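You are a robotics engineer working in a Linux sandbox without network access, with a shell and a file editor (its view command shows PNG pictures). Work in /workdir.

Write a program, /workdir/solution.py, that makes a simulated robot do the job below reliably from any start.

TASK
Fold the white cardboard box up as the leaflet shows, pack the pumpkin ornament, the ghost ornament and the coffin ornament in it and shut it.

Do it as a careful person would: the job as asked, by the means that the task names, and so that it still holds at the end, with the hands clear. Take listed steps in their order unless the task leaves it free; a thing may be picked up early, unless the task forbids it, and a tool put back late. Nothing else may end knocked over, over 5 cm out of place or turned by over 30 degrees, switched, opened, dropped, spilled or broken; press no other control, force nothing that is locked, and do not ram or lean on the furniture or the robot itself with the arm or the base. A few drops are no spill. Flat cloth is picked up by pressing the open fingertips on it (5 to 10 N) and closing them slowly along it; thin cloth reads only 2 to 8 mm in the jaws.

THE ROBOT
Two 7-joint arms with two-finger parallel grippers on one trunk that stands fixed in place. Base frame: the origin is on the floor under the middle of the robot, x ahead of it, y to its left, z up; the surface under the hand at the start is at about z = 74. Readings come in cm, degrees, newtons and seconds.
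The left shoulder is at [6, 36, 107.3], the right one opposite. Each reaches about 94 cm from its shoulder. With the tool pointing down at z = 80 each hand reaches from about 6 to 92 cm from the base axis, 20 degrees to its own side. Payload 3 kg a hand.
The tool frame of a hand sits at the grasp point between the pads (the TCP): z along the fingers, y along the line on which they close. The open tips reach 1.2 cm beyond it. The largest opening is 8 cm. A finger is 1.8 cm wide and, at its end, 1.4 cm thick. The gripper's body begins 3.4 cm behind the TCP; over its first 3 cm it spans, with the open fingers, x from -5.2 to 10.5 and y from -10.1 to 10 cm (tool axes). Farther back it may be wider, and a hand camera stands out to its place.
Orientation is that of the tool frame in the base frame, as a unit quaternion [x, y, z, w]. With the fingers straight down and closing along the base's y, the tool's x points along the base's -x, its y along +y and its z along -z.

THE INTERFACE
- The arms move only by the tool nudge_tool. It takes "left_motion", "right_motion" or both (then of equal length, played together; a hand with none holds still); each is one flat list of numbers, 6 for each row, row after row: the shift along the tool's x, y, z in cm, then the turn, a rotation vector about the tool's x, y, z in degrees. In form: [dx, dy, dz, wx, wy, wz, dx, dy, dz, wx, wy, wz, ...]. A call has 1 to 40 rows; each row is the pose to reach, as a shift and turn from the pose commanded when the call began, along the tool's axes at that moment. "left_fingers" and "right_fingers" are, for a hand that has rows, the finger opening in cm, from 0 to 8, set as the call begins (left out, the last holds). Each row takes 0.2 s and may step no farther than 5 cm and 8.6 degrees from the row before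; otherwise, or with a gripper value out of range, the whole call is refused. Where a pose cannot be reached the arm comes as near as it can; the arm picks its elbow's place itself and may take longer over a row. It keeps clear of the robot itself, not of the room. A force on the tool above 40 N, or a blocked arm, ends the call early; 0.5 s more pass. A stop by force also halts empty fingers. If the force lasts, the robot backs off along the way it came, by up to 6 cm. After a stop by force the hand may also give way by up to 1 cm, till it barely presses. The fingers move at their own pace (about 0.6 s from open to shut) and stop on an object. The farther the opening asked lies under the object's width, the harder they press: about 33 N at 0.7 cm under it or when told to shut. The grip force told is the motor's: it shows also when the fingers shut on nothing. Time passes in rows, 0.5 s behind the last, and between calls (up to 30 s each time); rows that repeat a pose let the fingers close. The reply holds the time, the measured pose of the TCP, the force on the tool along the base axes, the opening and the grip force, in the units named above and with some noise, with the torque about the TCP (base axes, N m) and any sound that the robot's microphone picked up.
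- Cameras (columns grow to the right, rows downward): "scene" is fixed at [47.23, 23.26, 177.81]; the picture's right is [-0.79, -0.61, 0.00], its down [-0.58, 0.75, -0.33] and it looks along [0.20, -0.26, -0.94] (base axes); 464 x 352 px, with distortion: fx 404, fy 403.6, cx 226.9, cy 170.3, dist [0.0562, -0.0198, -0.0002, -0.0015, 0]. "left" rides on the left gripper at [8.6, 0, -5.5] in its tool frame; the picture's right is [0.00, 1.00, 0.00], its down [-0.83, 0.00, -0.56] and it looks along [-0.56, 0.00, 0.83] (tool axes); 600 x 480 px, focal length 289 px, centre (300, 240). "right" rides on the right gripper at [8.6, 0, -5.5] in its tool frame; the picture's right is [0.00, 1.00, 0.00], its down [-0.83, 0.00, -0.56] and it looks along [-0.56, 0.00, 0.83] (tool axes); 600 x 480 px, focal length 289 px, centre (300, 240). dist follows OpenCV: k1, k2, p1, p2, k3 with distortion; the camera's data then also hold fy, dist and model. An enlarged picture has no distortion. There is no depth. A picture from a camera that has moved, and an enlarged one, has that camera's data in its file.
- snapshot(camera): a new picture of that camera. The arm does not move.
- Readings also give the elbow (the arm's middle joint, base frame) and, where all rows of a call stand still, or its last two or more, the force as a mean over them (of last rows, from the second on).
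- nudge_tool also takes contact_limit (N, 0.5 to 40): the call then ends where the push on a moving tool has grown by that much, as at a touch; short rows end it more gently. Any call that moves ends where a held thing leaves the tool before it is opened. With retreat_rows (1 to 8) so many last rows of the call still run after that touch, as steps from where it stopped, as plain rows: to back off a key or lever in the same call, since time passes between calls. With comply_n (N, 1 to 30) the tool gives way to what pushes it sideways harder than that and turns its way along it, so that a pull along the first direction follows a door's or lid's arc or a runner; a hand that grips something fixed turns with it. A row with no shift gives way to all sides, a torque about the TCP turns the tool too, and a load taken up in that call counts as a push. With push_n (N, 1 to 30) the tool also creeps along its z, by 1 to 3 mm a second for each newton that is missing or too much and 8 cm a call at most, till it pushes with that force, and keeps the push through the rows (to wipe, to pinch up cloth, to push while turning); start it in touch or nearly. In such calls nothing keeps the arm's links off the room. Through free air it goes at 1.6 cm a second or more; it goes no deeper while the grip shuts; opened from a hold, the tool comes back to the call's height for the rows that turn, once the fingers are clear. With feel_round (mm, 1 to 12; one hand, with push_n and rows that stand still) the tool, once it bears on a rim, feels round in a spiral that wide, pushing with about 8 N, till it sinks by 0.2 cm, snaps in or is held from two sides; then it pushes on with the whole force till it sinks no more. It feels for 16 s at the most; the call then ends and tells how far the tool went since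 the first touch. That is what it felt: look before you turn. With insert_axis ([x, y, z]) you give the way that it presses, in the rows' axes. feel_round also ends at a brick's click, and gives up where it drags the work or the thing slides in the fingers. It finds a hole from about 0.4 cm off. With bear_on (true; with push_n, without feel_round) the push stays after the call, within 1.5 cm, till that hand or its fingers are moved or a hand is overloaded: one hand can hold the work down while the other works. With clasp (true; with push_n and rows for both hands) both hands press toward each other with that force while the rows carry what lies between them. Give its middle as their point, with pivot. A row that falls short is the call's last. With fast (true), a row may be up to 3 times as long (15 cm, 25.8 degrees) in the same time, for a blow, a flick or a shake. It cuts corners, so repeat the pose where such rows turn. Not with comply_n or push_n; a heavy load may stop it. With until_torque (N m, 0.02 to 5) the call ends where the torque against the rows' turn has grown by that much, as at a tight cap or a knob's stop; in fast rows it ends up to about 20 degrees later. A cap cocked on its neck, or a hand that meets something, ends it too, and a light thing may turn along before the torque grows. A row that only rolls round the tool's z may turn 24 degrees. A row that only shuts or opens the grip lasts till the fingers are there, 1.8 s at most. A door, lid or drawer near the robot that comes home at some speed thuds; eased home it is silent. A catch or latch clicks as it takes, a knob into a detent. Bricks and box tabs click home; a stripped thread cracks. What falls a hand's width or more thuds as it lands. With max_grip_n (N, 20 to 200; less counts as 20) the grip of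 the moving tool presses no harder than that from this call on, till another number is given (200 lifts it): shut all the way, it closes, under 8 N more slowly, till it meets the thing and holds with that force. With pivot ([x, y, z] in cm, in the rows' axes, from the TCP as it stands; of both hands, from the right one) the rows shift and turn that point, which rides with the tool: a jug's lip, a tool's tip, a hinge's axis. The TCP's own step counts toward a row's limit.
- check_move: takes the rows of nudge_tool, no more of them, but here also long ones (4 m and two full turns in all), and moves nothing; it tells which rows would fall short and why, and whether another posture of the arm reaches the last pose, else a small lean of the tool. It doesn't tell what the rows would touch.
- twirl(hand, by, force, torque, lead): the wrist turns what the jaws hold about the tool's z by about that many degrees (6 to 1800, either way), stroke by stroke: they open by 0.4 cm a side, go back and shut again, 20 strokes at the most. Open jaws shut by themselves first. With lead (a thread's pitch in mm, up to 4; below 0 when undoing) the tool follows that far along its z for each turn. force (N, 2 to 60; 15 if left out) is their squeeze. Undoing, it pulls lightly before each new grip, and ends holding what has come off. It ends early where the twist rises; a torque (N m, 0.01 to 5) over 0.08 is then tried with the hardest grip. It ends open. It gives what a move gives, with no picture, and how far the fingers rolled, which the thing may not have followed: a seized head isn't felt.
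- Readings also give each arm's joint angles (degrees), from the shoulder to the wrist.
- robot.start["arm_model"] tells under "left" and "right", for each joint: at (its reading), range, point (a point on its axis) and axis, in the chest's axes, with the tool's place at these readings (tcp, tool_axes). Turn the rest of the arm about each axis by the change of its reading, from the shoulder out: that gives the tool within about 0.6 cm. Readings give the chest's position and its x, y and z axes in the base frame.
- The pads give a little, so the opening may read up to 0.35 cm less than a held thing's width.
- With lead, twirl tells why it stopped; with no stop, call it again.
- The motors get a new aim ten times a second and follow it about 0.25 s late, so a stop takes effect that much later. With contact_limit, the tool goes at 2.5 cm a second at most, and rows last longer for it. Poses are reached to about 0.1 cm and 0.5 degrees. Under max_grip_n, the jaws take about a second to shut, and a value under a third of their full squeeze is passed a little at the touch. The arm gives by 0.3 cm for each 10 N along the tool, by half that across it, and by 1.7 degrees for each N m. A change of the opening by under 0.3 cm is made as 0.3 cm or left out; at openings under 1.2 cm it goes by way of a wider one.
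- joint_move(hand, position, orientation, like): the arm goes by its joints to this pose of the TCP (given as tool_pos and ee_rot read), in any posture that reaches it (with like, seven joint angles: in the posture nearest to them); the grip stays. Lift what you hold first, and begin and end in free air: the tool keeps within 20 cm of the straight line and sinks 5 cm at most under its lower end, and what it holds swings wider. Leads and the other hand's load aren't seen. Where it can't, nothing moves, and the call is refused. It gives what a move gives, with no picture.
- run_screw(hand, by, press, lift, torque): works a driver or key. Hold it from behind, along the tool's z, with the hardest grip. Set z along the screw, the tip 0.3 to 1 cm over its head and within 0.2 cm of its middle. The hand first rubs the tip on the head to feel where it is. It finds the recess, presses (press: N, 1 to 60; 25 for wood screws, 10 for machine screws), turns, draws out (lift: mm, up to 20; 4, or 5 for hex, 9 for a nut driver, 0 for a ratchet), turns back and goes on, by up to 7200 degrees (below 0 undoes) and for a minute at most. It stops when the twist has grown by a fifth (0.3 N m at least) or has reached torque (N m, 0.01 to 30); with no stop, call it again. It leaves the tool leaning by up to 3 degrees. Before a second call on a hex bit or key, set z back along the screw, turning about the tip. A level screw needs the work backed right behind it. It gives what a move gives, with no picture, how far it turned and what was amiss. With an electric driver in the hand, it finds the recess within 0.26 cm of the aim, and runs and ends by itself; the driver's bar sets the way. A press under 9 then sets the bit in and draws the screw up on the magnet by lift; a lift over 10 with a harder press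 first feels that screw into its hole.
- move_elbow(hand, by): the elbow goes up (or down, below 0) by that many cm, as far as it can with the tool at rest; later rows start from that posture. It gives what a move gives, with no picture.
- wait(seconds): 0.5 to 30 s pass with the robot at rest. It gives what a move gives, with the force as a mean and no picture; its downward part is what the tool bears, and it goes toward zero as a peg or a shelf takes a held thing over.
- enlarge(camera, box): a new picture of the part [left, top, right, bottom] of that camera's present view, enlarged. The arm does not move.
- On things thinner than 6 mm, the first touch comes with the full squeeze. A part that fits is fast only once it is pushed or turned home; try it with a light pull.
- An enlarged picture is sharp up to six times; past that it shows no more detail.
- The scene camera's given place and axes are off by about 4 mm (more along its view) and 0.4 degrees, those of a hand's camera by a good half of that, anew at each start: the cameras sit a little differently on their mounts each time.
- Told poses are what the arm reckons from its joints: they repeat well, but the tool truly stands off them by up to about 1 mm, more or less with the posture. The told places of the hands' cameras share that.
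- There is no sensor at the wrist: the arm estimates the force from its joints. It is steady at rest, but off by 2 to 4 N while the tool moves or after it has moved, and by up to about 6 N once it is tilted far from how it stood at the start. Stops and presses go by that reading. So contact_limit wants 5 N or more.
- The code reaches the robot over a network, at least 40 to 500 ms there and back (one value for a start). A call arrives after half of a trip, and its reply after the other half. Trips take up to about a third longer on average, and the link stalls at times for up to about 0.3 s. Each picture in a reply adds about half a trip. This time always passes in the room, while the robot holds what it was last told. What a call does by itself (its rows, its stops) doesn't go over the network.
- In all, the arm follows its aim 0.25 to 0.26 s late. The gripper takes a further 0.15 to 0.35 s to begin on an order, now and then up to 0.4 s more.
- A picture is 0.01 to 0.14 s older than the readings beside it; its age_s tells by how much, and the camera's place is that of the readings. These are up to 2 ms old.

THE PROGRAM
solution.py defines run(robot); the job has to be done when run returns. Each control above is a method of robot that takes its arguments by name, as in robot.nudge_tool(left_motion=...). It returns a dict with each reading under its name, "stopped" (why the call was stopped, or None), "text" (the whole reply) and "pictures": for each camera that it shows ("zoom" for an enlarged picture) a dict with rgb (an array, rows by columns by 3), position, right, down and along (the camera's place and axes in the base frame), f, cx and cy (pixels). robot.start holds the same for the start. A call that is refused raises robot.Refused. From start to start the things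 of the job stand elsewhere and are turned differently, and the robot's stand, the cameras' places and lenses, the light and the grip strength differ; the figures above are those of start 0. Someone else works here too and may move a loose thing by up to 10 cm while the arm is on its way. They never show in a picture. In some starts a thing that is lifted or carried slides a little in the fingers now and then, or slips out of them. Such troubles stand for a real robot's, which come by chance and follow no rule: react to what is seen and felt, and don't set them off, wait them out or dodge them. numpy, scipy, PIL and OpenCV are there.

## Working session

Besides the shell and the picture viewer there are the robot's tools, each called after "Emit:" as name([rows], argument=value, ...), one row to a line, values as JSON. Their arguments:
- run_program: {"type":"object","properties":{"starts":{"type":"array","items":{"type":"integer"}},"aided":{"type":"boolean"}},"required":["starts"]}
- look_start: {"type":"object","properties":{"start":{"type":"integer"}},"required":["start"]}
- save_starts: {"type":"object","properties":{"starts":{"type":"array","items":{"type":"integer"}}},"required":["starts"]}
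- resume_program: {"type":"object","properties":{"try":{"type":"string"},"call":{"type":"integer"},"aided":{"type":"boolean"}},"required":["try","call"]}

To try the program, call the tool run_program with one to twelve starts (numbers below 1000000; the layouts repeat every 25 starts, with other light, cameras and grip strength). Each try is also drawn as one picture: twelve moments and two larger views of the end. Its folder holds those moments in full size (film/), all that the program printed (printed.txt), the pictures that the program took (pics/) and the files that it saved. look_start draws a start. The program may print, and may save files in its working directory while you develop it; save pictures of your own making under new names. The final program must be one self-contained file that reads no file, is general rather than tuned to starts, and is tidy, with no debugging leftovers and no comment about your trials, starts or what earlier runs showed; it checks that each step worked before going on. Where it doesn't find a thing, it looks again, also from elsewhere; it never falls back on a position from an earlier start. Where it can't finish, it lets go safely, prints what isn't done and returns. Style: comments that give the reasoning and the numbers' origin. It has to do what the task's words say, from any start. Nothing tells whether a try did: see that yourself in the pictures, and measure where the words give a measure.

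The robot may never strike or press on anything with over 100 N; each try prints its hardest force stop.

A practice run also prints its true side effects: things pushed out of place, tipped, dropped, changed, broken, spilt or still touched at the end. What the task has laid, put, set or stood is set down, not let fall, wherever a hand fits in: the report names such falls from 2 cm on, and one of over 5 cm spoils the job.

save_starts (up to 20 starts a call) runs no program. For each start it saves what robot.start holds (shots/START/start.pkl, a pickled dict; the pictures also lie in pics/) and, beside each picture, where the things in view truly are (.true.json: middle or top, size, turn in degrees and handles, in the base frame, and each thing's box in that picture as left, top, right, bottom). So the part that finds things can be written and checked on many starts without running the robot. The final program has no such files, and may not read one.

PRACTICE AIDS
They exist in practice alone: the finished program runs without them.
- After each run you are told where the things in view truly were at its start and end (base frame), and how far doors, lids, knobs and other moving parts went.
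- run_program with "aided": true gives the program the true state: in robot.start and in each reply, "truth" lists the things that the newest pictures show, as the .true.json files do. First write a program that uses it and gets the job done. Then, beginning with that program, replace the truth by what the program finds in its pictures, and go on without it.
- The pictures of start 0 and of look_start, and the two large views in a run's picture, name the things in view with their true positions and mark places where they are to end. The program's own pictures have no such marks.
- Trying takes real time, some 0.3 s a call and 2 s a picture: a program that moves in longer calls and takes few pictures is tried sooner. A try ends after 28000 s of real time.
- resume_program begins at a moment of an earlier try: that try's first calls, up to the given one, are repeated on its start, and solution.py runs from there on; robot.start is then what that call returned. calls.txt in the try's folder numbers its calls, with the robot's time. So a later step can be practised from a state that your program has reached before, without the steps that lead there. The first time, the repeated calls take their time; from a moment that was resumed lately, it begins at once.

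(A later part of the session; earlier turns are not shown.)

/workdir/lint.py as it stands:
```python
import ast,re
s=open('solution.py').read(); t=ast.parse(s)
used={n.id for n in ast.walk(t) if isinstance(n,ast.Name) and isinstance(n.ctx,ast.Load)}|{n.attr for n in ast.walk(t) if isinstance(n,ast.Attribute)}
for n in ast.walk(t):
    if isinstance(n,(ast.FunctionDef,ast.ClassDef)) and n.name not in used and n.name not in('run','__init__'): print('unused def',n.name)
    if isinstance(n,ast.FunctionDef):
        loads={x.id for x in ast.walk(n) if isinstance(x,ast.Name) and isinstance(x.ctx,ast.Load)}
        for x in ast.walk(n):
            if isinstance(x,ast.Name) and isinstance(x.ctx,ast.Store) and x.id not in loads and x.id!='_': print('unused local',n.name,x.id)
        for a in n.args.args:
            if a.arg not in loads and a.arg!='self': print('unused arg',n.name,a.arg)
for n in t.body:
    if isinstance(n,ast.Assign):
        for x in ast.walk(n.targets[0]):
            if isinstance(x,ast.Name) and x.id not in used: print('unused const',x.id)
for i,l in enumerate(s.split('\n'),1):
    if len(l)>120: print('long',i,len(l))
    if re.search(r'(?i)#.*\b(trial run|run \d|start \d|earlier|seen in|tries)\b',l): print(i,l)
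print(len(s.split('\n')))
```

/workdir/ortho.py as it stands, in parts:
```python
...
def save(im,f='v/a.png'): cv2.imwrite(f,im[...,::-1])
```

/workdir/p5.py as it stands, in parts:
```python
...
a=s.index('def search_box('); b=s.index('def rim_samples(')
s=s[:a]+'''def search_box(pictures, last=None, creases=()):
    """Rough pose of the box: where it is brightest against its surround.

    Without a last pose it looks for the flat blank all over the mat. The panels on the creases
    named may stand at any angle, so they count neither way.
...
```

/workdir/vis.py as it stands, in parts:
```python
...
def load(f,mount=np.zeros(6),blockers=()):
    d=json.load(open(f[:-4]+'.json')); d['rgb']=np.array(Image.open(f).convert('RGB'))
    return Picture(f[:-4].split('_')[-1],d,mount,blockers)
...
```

```bash
cd /workdir && ls runs | grep '^067' && ls runs/067_235* | head -30 && wc -l solution.py && python3 lint.py 2>&1 | tail -5
```

```text
067_start235
067_start239
067_start240
067_start241
067_start242
067_start245
067_start246
067_start247
067_start250
067_start251
067_start254
067_start263
1655 solution.py
1656ls: cannot access 'runs/067_235*': No such file or directory
```

```bash
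cd /workdir && for s in 239 240 251; do echo "== $s"; cat runs/067_*$s*/printed.txt; done
```

```text
== 239
Trying to pack the ghost: the fingers did not get the ghost
The box is folded, packed and shut.
== 240
Trying to pack the coffin: the fingers did not get the coffin
The box is folded, packed and shut.
== 251
Trying to pack the ghost: stopped in row 5 (right hand): the held thing left the tool; the commanded pose is now the measured one
The box is folded, packed and shut.
```

```bash
cd /workdir && ls runs/067_start239 runs/067_start239/film runs/067_start239/pics | head -120; cat > /tmp/mont.py <<'EOF'
import glob, json, os, numpy as np
from PIL import Image, ImageDraw
runs = sorted(glob.glob('/workdir/runs/067_*'))
tiles=[]
for r in runs:
    js = sorted(glob.glob(r+'/pics/*_right.json'))
    steep=[]
    for j in js:
        d=json.load(open(j))
        if d['along'][2]<-0.8 and d['position'][2]<95: steep.append(j)
    allp = sorted(glob.glob(r+'/pics/*.png'))
    for p in (steep[-1].replace('.json','.png'), allp[-1]):
        im=Image.open(p).convert('RGB').crop((130,0,470,330))
        ImageDraw.Draw(im).text((4,4), os.path.basename(r)[4:]+' '+os.path.basename(p), fill=(255,255,0))
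        tiles.append(im)
W=6
M=Image.new('RGB',(340*W,330*((len(tiles)+W-1)//W)))
for i,t in enumerate(tiles): M.paste(t,(340*(i%W),330*(i//W)))
os.makedirs('/workdir/v',exist_ok=True)
M.save('/workdir/v/a.png')
EOF
python3 /tmp/mont.py
```

```text
runs/067_start239:
calls.txt
film
film.png
pics
printed.txt
solution.py

runs/067_start239/film:
00_0s.png
01_35s.png
02_84s.png
03_127s.png
04_217s.png
05_307s.png
06_478s.png
07_661s.png
08_821s.png
09_962s.png
10_1190s.png
11_1338s.png

runs/067_start239/pics:
000_left.json
000_left.png
000_right.json
000_right.png
000_scene.json
000_scene.png
014_left.json
014_left.png
023_right.json
023_right.png
032_left.json
032_left.png
036_left.json
036_left.png
040_left.json
040_left.png
050_right.json
050_right.png
054_right.json
054_right.png
058_right.json
058_right.png
079_left.json
079_left.png
102_left.json
102_left.png
125_left.json
125_left.png
143_left.json
143_left.png
165_left.json
165_left.png
189_right.json
189_right.png
210_right.json
210_right.png
225_left.json
225_left.png
245_left.json
245_left.png
268_left.json
268_left.png
292_left.json
292_left.png
322_left.json
322_left.png
344_left.json
344_left.png
359_right.json
359_right.png
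400_right.json
400_right.png
423_right.json
423_right.png
439_left.json
439_left.png
444_right.json
444_right.png
448_right.json
448_right.png
460_left.json
460_left.png
476_right.json
476_right.png
482_right.json
482_right.png
487_right.json
487_right.png
509_left.json
509_left.png
517_right.json
517_right.png
524_left.json
524_left.png
531_right.json
531_right.png
541_right.json
541_right.png
545_right.json
545_right.png
556_left.json
556_left.png
572_right.json
572_right.png
579_right.json
579_right.png
583_right.json
583_right.png
594_left.json
594_left.png
610_right.json
610_right.png
623_right.json
623_right.png
635_right.json
635_right.png
667_right.json
```

View /workdir/v/a.png

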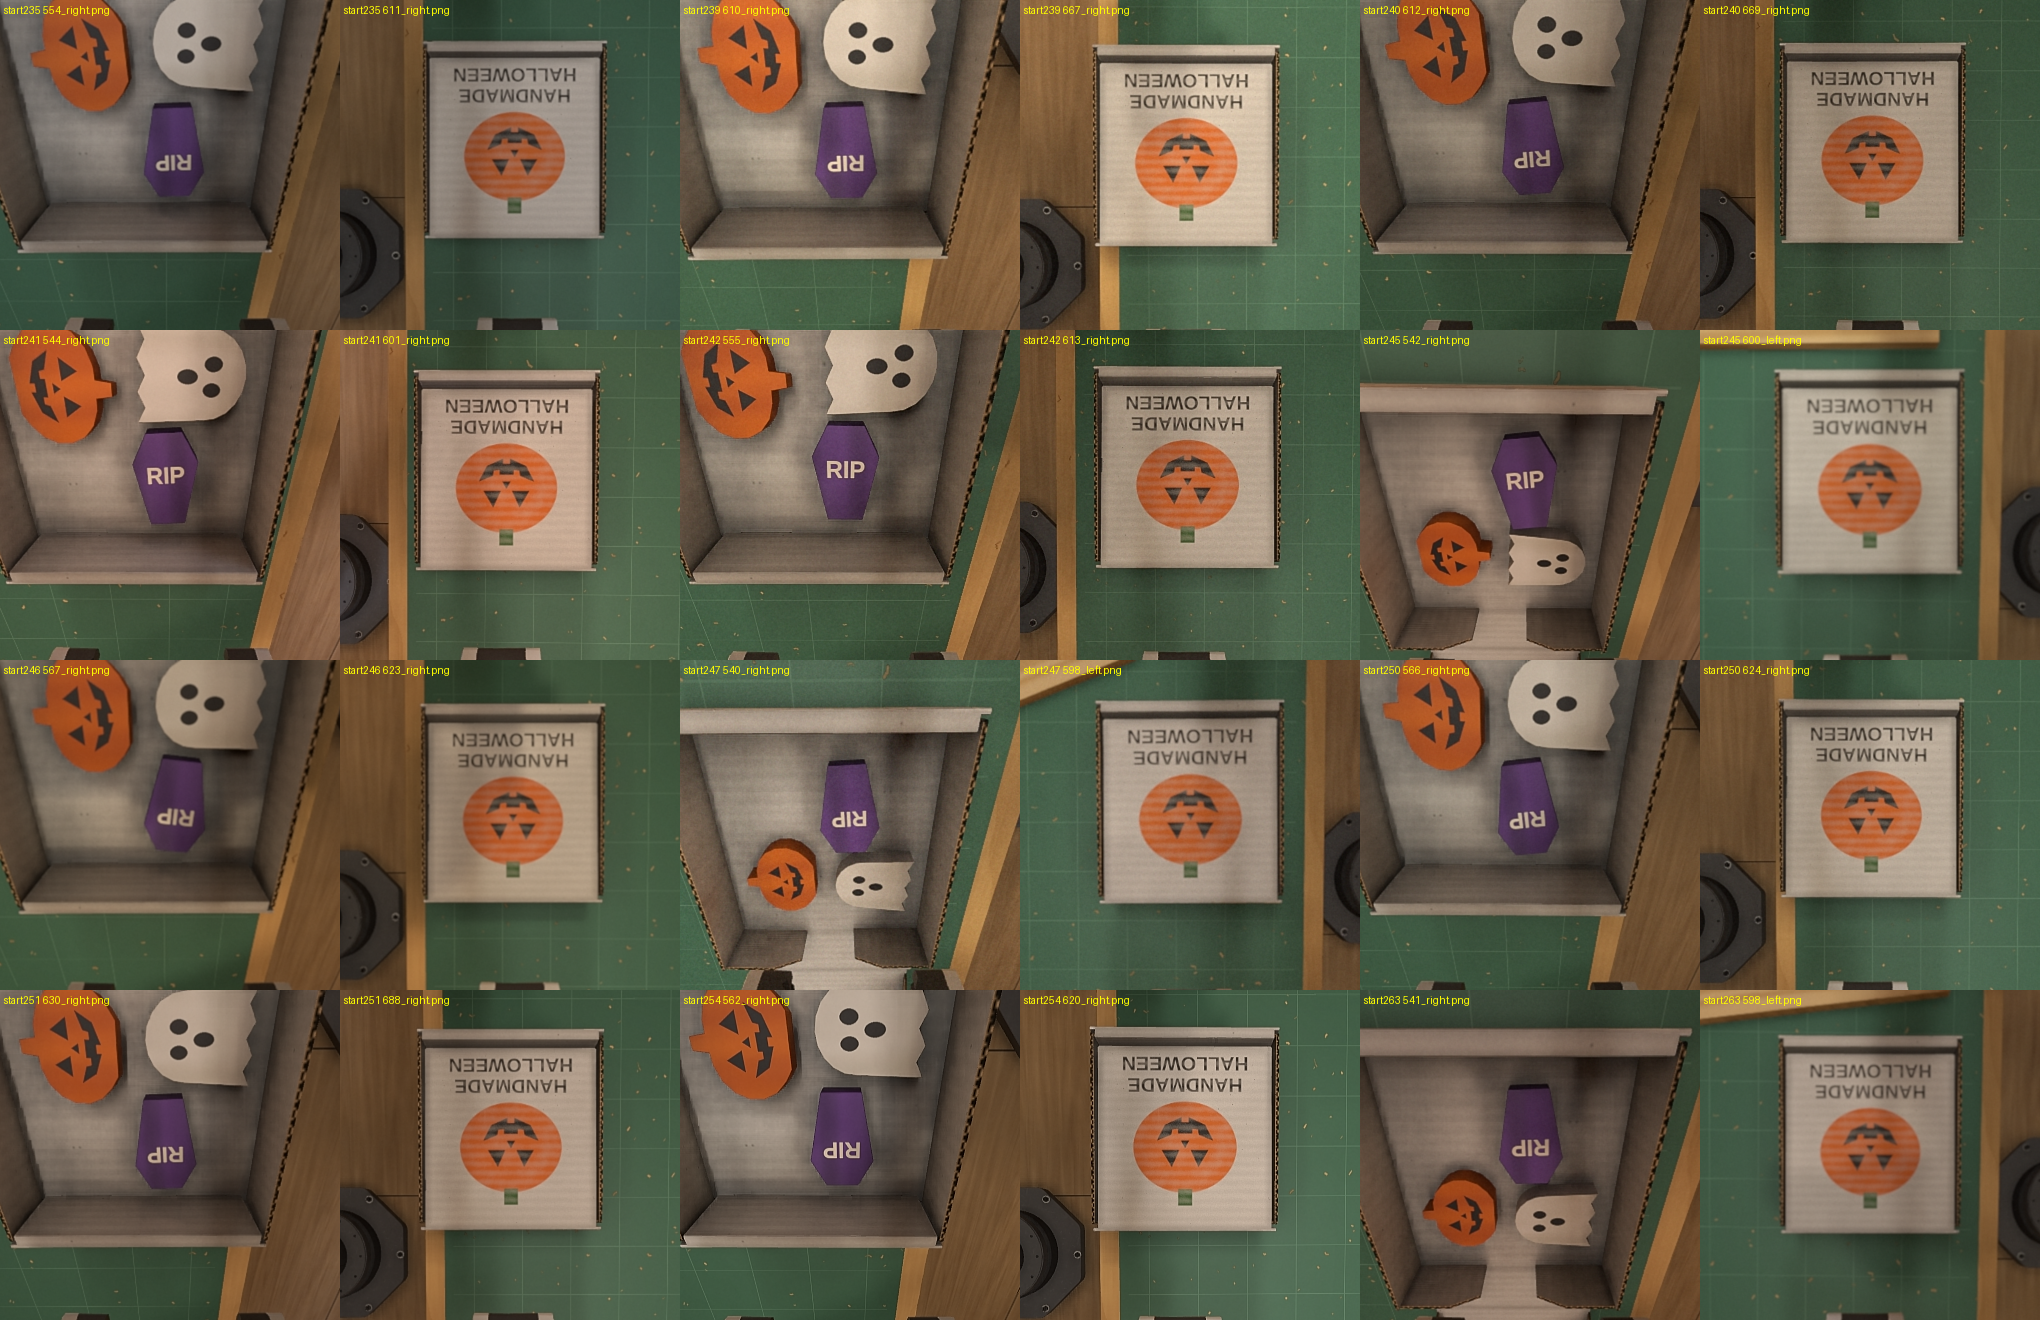

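```bash
cd /workdir && cmp solution.py runs/067_start239/solution.py && echo same; ls runs/067_start240/pics | grep png | tail -22 | tr '\n' ' '; cat > /tmp/m2.py <<'EOF'
import glob, os
from PIL import Image, ImageDraw
def pick(r, lo, hi):
    return [p for p in sorted(glob.glob(f'/workdir/runs/{r}/pics/*.png')) if lo<=int(os.path.basename(p)[:3])<=hi]
ps = pick('067_start239',476,545)+pick('067_start240',505,612)
W=5
M=Image.new('RGB',(400*W,320*((len(ps)+W-1)//W)))
for i,p in enumerate(ps):
    im=Image.open(p).convert('RGB').resize((400,320))
    ImageDraw.Draw(im).text((4,4), p.split('/')[3][4:]+' '+os.path.basename(p), fill=(255,255,0))
    M.paste(im,(400*(i%W),320*(i//W)))
M.save('/workdir/v/b.png')
EOF
python3 /tmp/m2.py; grep -n "def pack" -A75 solution.py | head -220
```

```text
same
440_left.png 445_right.png 449_right.png 461_left.png 477_right.png 484_right.png 488_right.png 499_left.png 516_right.png 522_right.png 526_right.png 549_left.png 556_right.png 563_left.png 570_right.png 580_right.png 584_right.png 595_left.png 612_right.png 624_right.png 636_right.png 669_right.png 1479:    def pack(self, name):
1480-        self.bring_in_reach()
1481-        face_up = self.find_ornament(name)
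1482-        if not face_up and name not in self.fallen:
1483-            raise Trouble(f"the {name} is nowhere to be seen")
1484-        middle, head = face_up or self.lay_flat(name)
1485-        if self.box.holds(middle):
1486-            return
1487-        try:
1488-            place, line = self.carry(name, middle, head)
1489-        except Dropped:
1490-            self.fallen[name] = self.pose("right").place * [1, 1, 0] + UP * ORNAMENT_TOP
1491-            raise
1492-        # One that is face down can't be told from the card so well; it was felt down to the floor, though.
1493-        found = self.inspect(name, place, line) if face_up else (place,)
1494-        if not found or not self.box.holds(found[0]):
1495-            raise Trouble(f"the {name} does not lie in the box")
1496-
1497-    # ---- leaflet steps 7 and 9: the back wall and the lid
1498-
1499-    def raise_lid(self):
1500-        """By the near wing, far enough that it stays 20 degrees up and a finger gets under it."""
1501-        box, hand = self.box, self.box.back
1502-        grip = Pose(box.at(-WING, 21.5, 3.9), leaning(46, box.v))  # palm clear of the wing and of the flap
1503-
1504-        def swung(angle):
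1505-            return grip.turned(box.at(0, END, CARD / 2), np.cross(box.v, UP), angle)
1506-
1507-        self.fly(hand, grip.up(5), fingers=2.4)
1508-        self.move(hand, grip, step=1)
1509-        self.work(hand, fingers=0, hold=4)
1510-        self.move(hand, *map(swung, steps(0, 66, 4)), hold=10)
1511-        self.move(hand, *map(swung, steps(66, 31, 6)), hold=1)
1512-        self.work(hand, fingers=2.4, hold=3)
1513-        self.move(hand, self.aim[hand].up(6))
1514-        self.box = box.folded(BACK_SHAPES["raised"])
1515-        self.look(hand, "back wall", out=LID_STATION)
1516-        self.expect(["back wall"], 15)
1517-
1518-    def swing_lid_over(self):
1519-        """Push the back wall upright and the lid past it, ending with a press on the crease between them."""
1520-        box, hand = self.box, self.box.back
1521-
1522-        def pushing(wall, lid, radius, lean):
1523-            crease = box.at(0, END + WALL * cosd(wall), CARD / 2 + WALL * sind(wall))
1524-            return against(leaning(lean, box.v, camera_on_top=False), crease, box.v, wall + lid, radius)
1525-
1526-        # Angles of the back wall and the lid, the finger's place on the lid and its lean. The wall's
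1527-        # crease is the weaker, so it is upright before the wings come down between the sides.
1528-        keys = np.array([(18, 0, 13.6, 42), (45, 3, 13.6, 42), (79, 9, 13, 42), (90, 20, 12, 40),
1529-                         (90, 40, 6, 35), (90, 50, 3, 30), (90, 58, 1.5, 28)])
1530-        if self.angle("lid") > 30:  # once bent, it would give first and bring the wings down on the back ears
1531-            keys = np.array([(self.angle("back wall") - 8, self.angle("lid"), 1.5, 45), (90, 50, 1.5, 35), keys[-1]])
1532-        start = pushing(*keys[0])
1533-        self.station(hand, start.axes, fingers=0, out=LID_STATION)
1534-        self.move(hand, start.shifted(box.v * 5), start, step=1.5)
1535-        for a, b in zip(keys, keys[1:]):
1536-            size = max(abs((b - a)[:2].sum()) / 4, abs(b[2] - a[2]) / 0.8)
1537-            self.move(hand, *(pushing(*a + (b - a) * share) for share in steps(0, 1, 1 / size)))
1538-        crease = part_at(leaning(28, box.v, camera_on_top=False), [0.55, 0, TIP], box.at(0, 8.22, 5.17))
1539-        self.press(hand, crease, 20, touching=True)
1540-        self.box = box.folded(BACK_SHAPES["swung"])
1541-
1542-    def tuck_flap(self):
1543-        """One finger brings the lid down while the other bends the flap in to pass the wall's top."""
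1544-        box, hand = self.box, self.box.front
1545-
1546-        def ray(angle):
1547-            return np.array([cosd(angle), sind(angle)])
1548-
1549-        def cupping(lid):  # the upper finger 2 cm before the flap's crease, the lower 2 cm down the flap
1550-            hinge, flap = np.array([2 * END + 0.3, HEIGHT]), lid + 106
1551-            upper = hinge + (LID - 2) * ray(lid) + CARD / 2 * ray(lid - 90)
1552-            span = upper - (hinge + LID * ray(lid) + 2 * ray(flap) + CARD / 2 * ray(flap - 90))
1553-            return *upper, np.degrees(np.arctan2(span[1], span[0])), np.linalg.norm(span)
1554-
```

View /workdir/v/b.png

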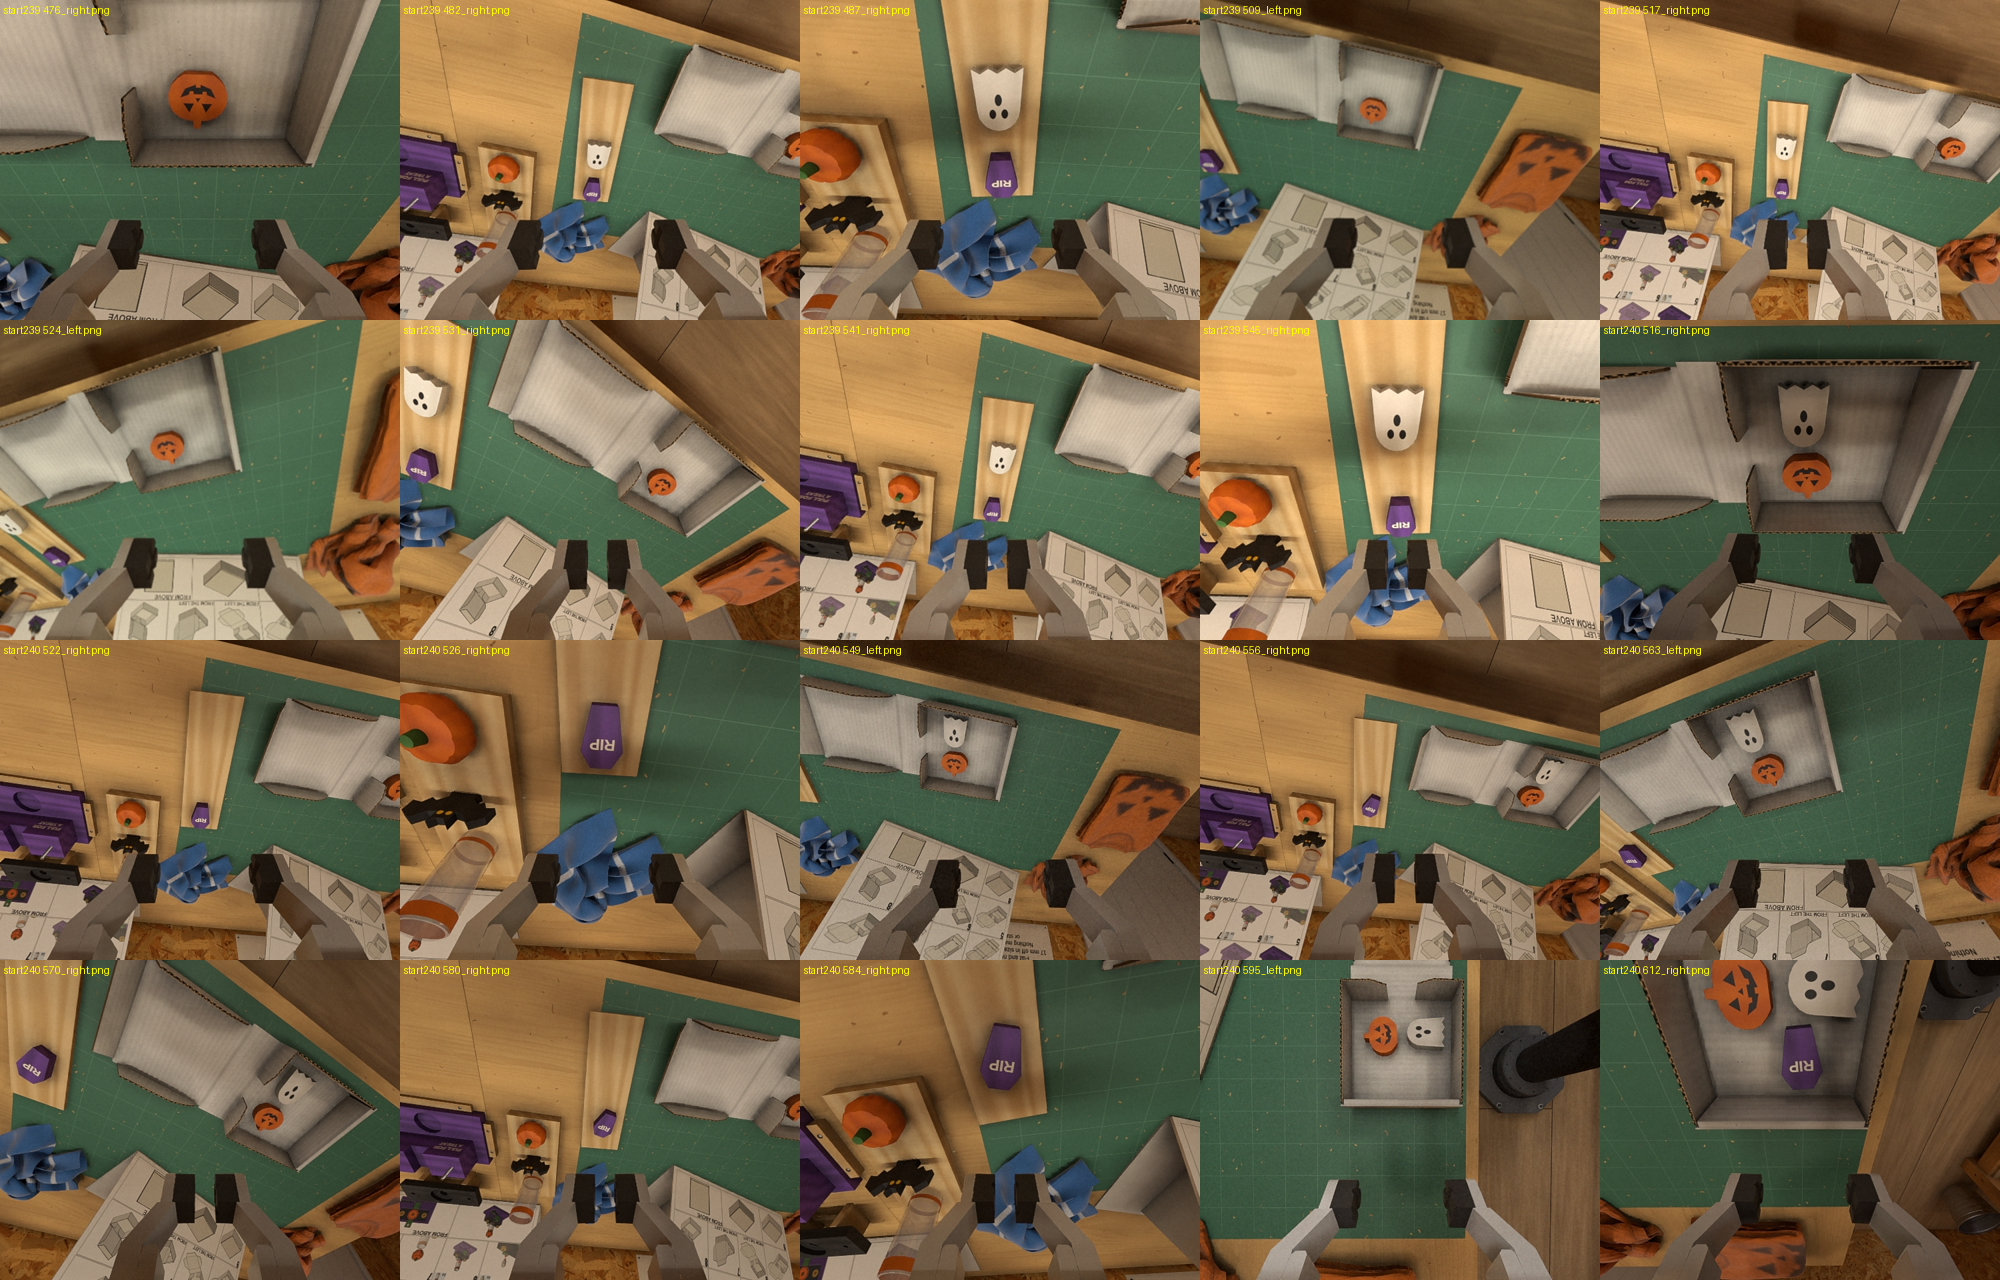

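```bash
cd /workdir && grep -n "def carry" -A62 solution.py; echo; awk '$1+0>=487 && $1+0<=500' runs/067_start239/calls.txt | cut -c1-260; echo; awk '$1+0>=526 && $1+0<=540' runs/067_start240/calls.txt | cut -c1-260
```

```text
1457:    def carry(self, name, middle, head):
1458-        """From where it lies to its slot. Gives the place and the line along which it was laid."""
1459-        grip = self.take(name, middle, head)
1460-        u, v, along_v = SLOTS[name]
1461-        height = TABLE + HEIGHT + 0.8 + GRIP_HEIGHT + TIP  # no higher than the walls need
1462-        try:
1463-            self.look("left", out=14)
1464-            self.station("left", out=LID_STATION)
1465-            slot = self.box.at(u, v, CARD + GRIP_HEIGHT)
1466-            axes = toward_shoulder("right", slot, self.box.u if along_v else self.box.v)
1467-            end = part_at(axes, [(middle - grip.place) @ grip.axes[:, 0], 0, TIP], slot)
1468-            self.move("right", grip.at_least(height), step=1.2)
1469-            self.move("right", end.at_least(height), step=2.5, swing=6)
1470-        except Dropped:
1471-            raise
1472-        except Trouble:  # it is put back, not dropped, before the next attempt
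1473-            self.move("right", grip.at_least(height), step=2.5)
1474-            self.set_down(name, grip)
1475-            raise
1476-        self.set_down(name, end)
1477-        return slot + UP, axes[:, 0]
1478-
1479-    def pack(self, name):
1480-        self.bring_in_reach()
1481-        face_up = self.find_ornament(name)
1482-        if not face_up and name not in self.fallen:
1483-            raise Trouble(f"the {name} is nowhere to be seen")
1484-        middle, head = face_up or self.lay_flat(name)
1485-        if self.box.holds(middle):
1486-            return
1487-        try:
1488-            place, line = self.carry(name, middle, head)
1489-        except Dropped:
1490-            self.fallen[name] = self.pose("right").place * [1, 1, 0] + UP * ORNAMENT_TOP
1491-            raise
1492-        # One that is face down can't be told from the card so well; it was felt down to the floor, though.
1493-        found = self.inspect(name, place, line) if face_up else (place,)
1494-        if not found or not self.box.holds(found[0]):
1495-            raise Trouble(f"the {name} does not lie in the box")
1496-
1497-    # ---- leaflet steps 7 and 9: the back wall and the lid
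1498-
1499-    def raise_lid(self):
1500-        """By the near wing, far enough that it stays 20 degrees up and a finger gets under it."""
1501-        box, hand = self.box, self.box.back
1502-        grip = Pose(box.at(-WING, 21.5, 3.9), leaning(46, box.v))  # palm clear of the wing and of the flap
1503-
1504-        def swung(angle):
1505-            return grip.turned(box.at(0, END, CARD / 2), np.cross(box.v, UP), angle)
1506-
1507-        self.fly(hand, grip.up(5), fingers=2.4)
1508-        self.move(hand, grip, step=1)
1509-        self.work(hand, fingers=0, hold=4)
1510-        self.move(hand, *map(swung, steps(0, 66, 4)), hold=10)
1511-        self.move(hand, *map(swung, steps(66, 31, 6)), hold=1)
1512-        self.work(hand, fingers=2.4, hold=3)
1513-        self.move(hand, self.aim[hand].up(6))
1514-        self.box = box.folded(BACK_SHAPES["raised"])
1515-        self.look(hand, "back wall", out=LID_STATION)
1516-        self.expect(["back wall"], 15)
1517-
1518-    def swing_lid_over(self):
1519-        """Push the back wall upright and the lid past it, ending with a press on the crease between them."""

487 1077.4 s wait
488 1077.8 s snapshot
489 1079.6 s nudge_tool
490 1081.1 s nudge_tool
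491 1082.8 s nudge_tool
492 1084.2 s nudge_tool
493 1085.7 s nudge_tool
494 1087.0 s nudge_tool
495 1089.7 s nudge_tool
496 1092.0 s nudge_tool
497 1093.0 s nudge_tool
498 1094.4 s wait
499 1094.8 s snapshot
500 1097.5 s nudge_tool

526 983.6 s nudge_tool
527 984.7 s wait
528 984.8 s snapshot
529 987.0 s nudge_tool
530 989.0 s nudge_tool
531 990.4 s nudge_tool
532 991.6 s nudge_tool
533 992.8 s nudge_tool
534 994.0 s nudge_tool
535 996.8 s nudge_tool
536 999.5 s nudge_tool
537 1000.3 s nudge_tool
538 1001.4 s wait
539 1001.5 s snapshot
540 1003.7 s nudge_tool
```

```bash
cd /workdir && grep -n "def take" -A42 solution.py; grep -n "def set_down" -A18 solution.py; sed -n 1,40p solution.py
```

```text
1420:    def take(self, name, middle, head):
1421-        """Grip the ornament across its width. Gives the pose at which it rests on what it lay on."""
1422-        ornament = ORNAMENTS[name]
1423-        axes = toward_shoulder("right", middle, head)
1424-        low = part_at(axes, [0, 0, TIP], (middle + head * ornament.grip) * [1, 1, 0] + UP * TABLE)
1425-        self.move("right", low.up(5), fingers=ornament.width + 1.4)
1426-        self.move("right", low.up(2.4), step=1)
1427-        grip = low.up(self.feel("right", low.up(1.25), 1.7) - low.place[2] + GRIP_HEIGHT)
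1428-        self.move("right", grip, step=0.5)
1429-        self.work("right", fingers=0, hold=6, max_grip_n=25)
1430-        if abs(self.opening("right") - ornament.width) > 0.8:
1431-            raise Trouble(f"the fingers did not get the {name}")
1432-        return grip
1433-
1434-    def set_down(self, name, pose):
1435-        """By touch, since it may have slid in the fingers and a fallen one may lie underneath."""
1436-        self.move("right", pose.up(2.6), step=1)
1437-        self.feel("right", pose.up(2.3 if self.fallen else 0.6), 2.9 if self.fallen else 1.2)
1438-        self.move("right", Pose(self.pose("right").place, pose.axes), step=0.3)
1439-        self.move("right", fingers=ORNAMENTS[name].width + 0.7, hold=4, max_grip_n=200)
1440-        self.move("right", pose.up(6), step=1.2)
1441-
1442-    def lay_flat(self, name):
1443-        """Gives middle and head of an ornament that has fallen on its face or, till tipped over, on its edge."""
1444-        near = self.fallen[name]
1445-        for _ in range(3):
1446-            patch, plan = self.find_fallen(name, near)
1447-            if patch.width > 2.8 or self.box.holds(patch.middle):  # flat they are 3.8 wide or more, on edge 1.8
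1448-                return match_ornament(name, plan, patch)[1:]
1449-            # The fingertips pass just over anything that lies flat, and push it back the way it came.
1450-            way = patch.across * np.sign(patch.across @ (near - patch.middle))
1451-            start = part_at(toward_shoulder("right", patch.middle, np.cross(way, UP)), [0, 0, TIP],
1452-                            (patch.middle - way * 4) * [1, 1, 0] + UP * (TABLE + 2.9))
1453-            self.fly("right", start.up(3), fingers=0)
1454-            self.move("right", start, start.shifted(way * 4.5), step=0.5, hold=3)
1455-        raise Trouble(f"the {name} will not lie flat")
1456-
1457-    def carry(self, name, middle, head):
1458-        """From where it lies to its slot. Gives the place and the line along which it was laid."""
1459-        grip = self.take(name, middle, head)
1460-        u, v, along_v = SLOTS[name]
1461-        height = TABLE + HEIGHT + 0.8 + GRIP_HEIGHT + TIP  # no higher than the walls need
1462-        try:
1434:    def set_down(self, name, pose):
1435-        """By touch, since it may have slid in the fingers and a fallen one may lie underneath."""
1436-        self.move("right", pose.up(2.6), step=1)
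1437-        self.feel("right", pose.up(2.3 if self.fallen else 0.6), 2.9 if self.fallen else 1.2)
1438-        self.move("right", Pose(self.pose("right").place, pose.axes), step=0.3)
1439-        self.move("right", fingers=ORNAMENTS[name].width + 0.7, hold=4, max_grip_n=200)
1440-        self.move("right", pose.up(6), step=1.2)
1441-
1442-    def lay_flat(self, name):
1443-        """Gives middle and head of an ornament that has fallen on its face or, till tipped over, on its edge."""
1444-        near = self.fallen[name]
1445-        for _ in range(3):
1446-            patch, plan = self.find_fallen(name, near)
1447-            if patch.width > 2.8 or self.box.holds(patch.middle):  # flat they are 3.8 wide or more, on edge 1.8
1448-                return match_ornament(name, plan, patch)[1:]
1449-            # The fingertips pass just over anything that lies flat, and push it back the way it came.
1450-            way = patch.across * np.sign(patch.across @ (near - patch.middle))
1451-            start = part_at(toward_shoulder("right", patch.middle, np.cross(way, UP)), [0, 0, TIP],
1452-                            (patch.middle - way * 4) * [1, 1, 0] + UP * (TABLE + 2.9))
"""Fold the mailer box from its flat blank, pack the three ornaments and shut it.

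Units are cm, degrees, newtons and seconds. Places on the box are given as (u, v, z):
u runs across it, away from the robot, v along it toward the lid, z up from the table.
"""
from collections import namedtuple
from itertools import cycle

import cv2
import numpy as np
from scipy import ndimage
from scipy.optimize import least_squares
from scipy.spatial.transform import Rotation

UP = np.array([0.0, 0.0, 1.0])
HANDS = ("left", "right")
TABLE = 74.0  # height of the work surface, as the task gives it


class Trouble(Exception):
    """A step did not come out as it should."""


class Dropped(Trouble):
    """The robot reports that what it held has left the fingers."""


# ---------------------------------------------------------------- small maths

def sind(angle):
    return np.sin(np.radians(angle))


def cosd(angle):
    return np.cos(np.radians(angle))


def unit(vector):
    return np.asarray(vector, float) / np.linalg.norm(vector)
```

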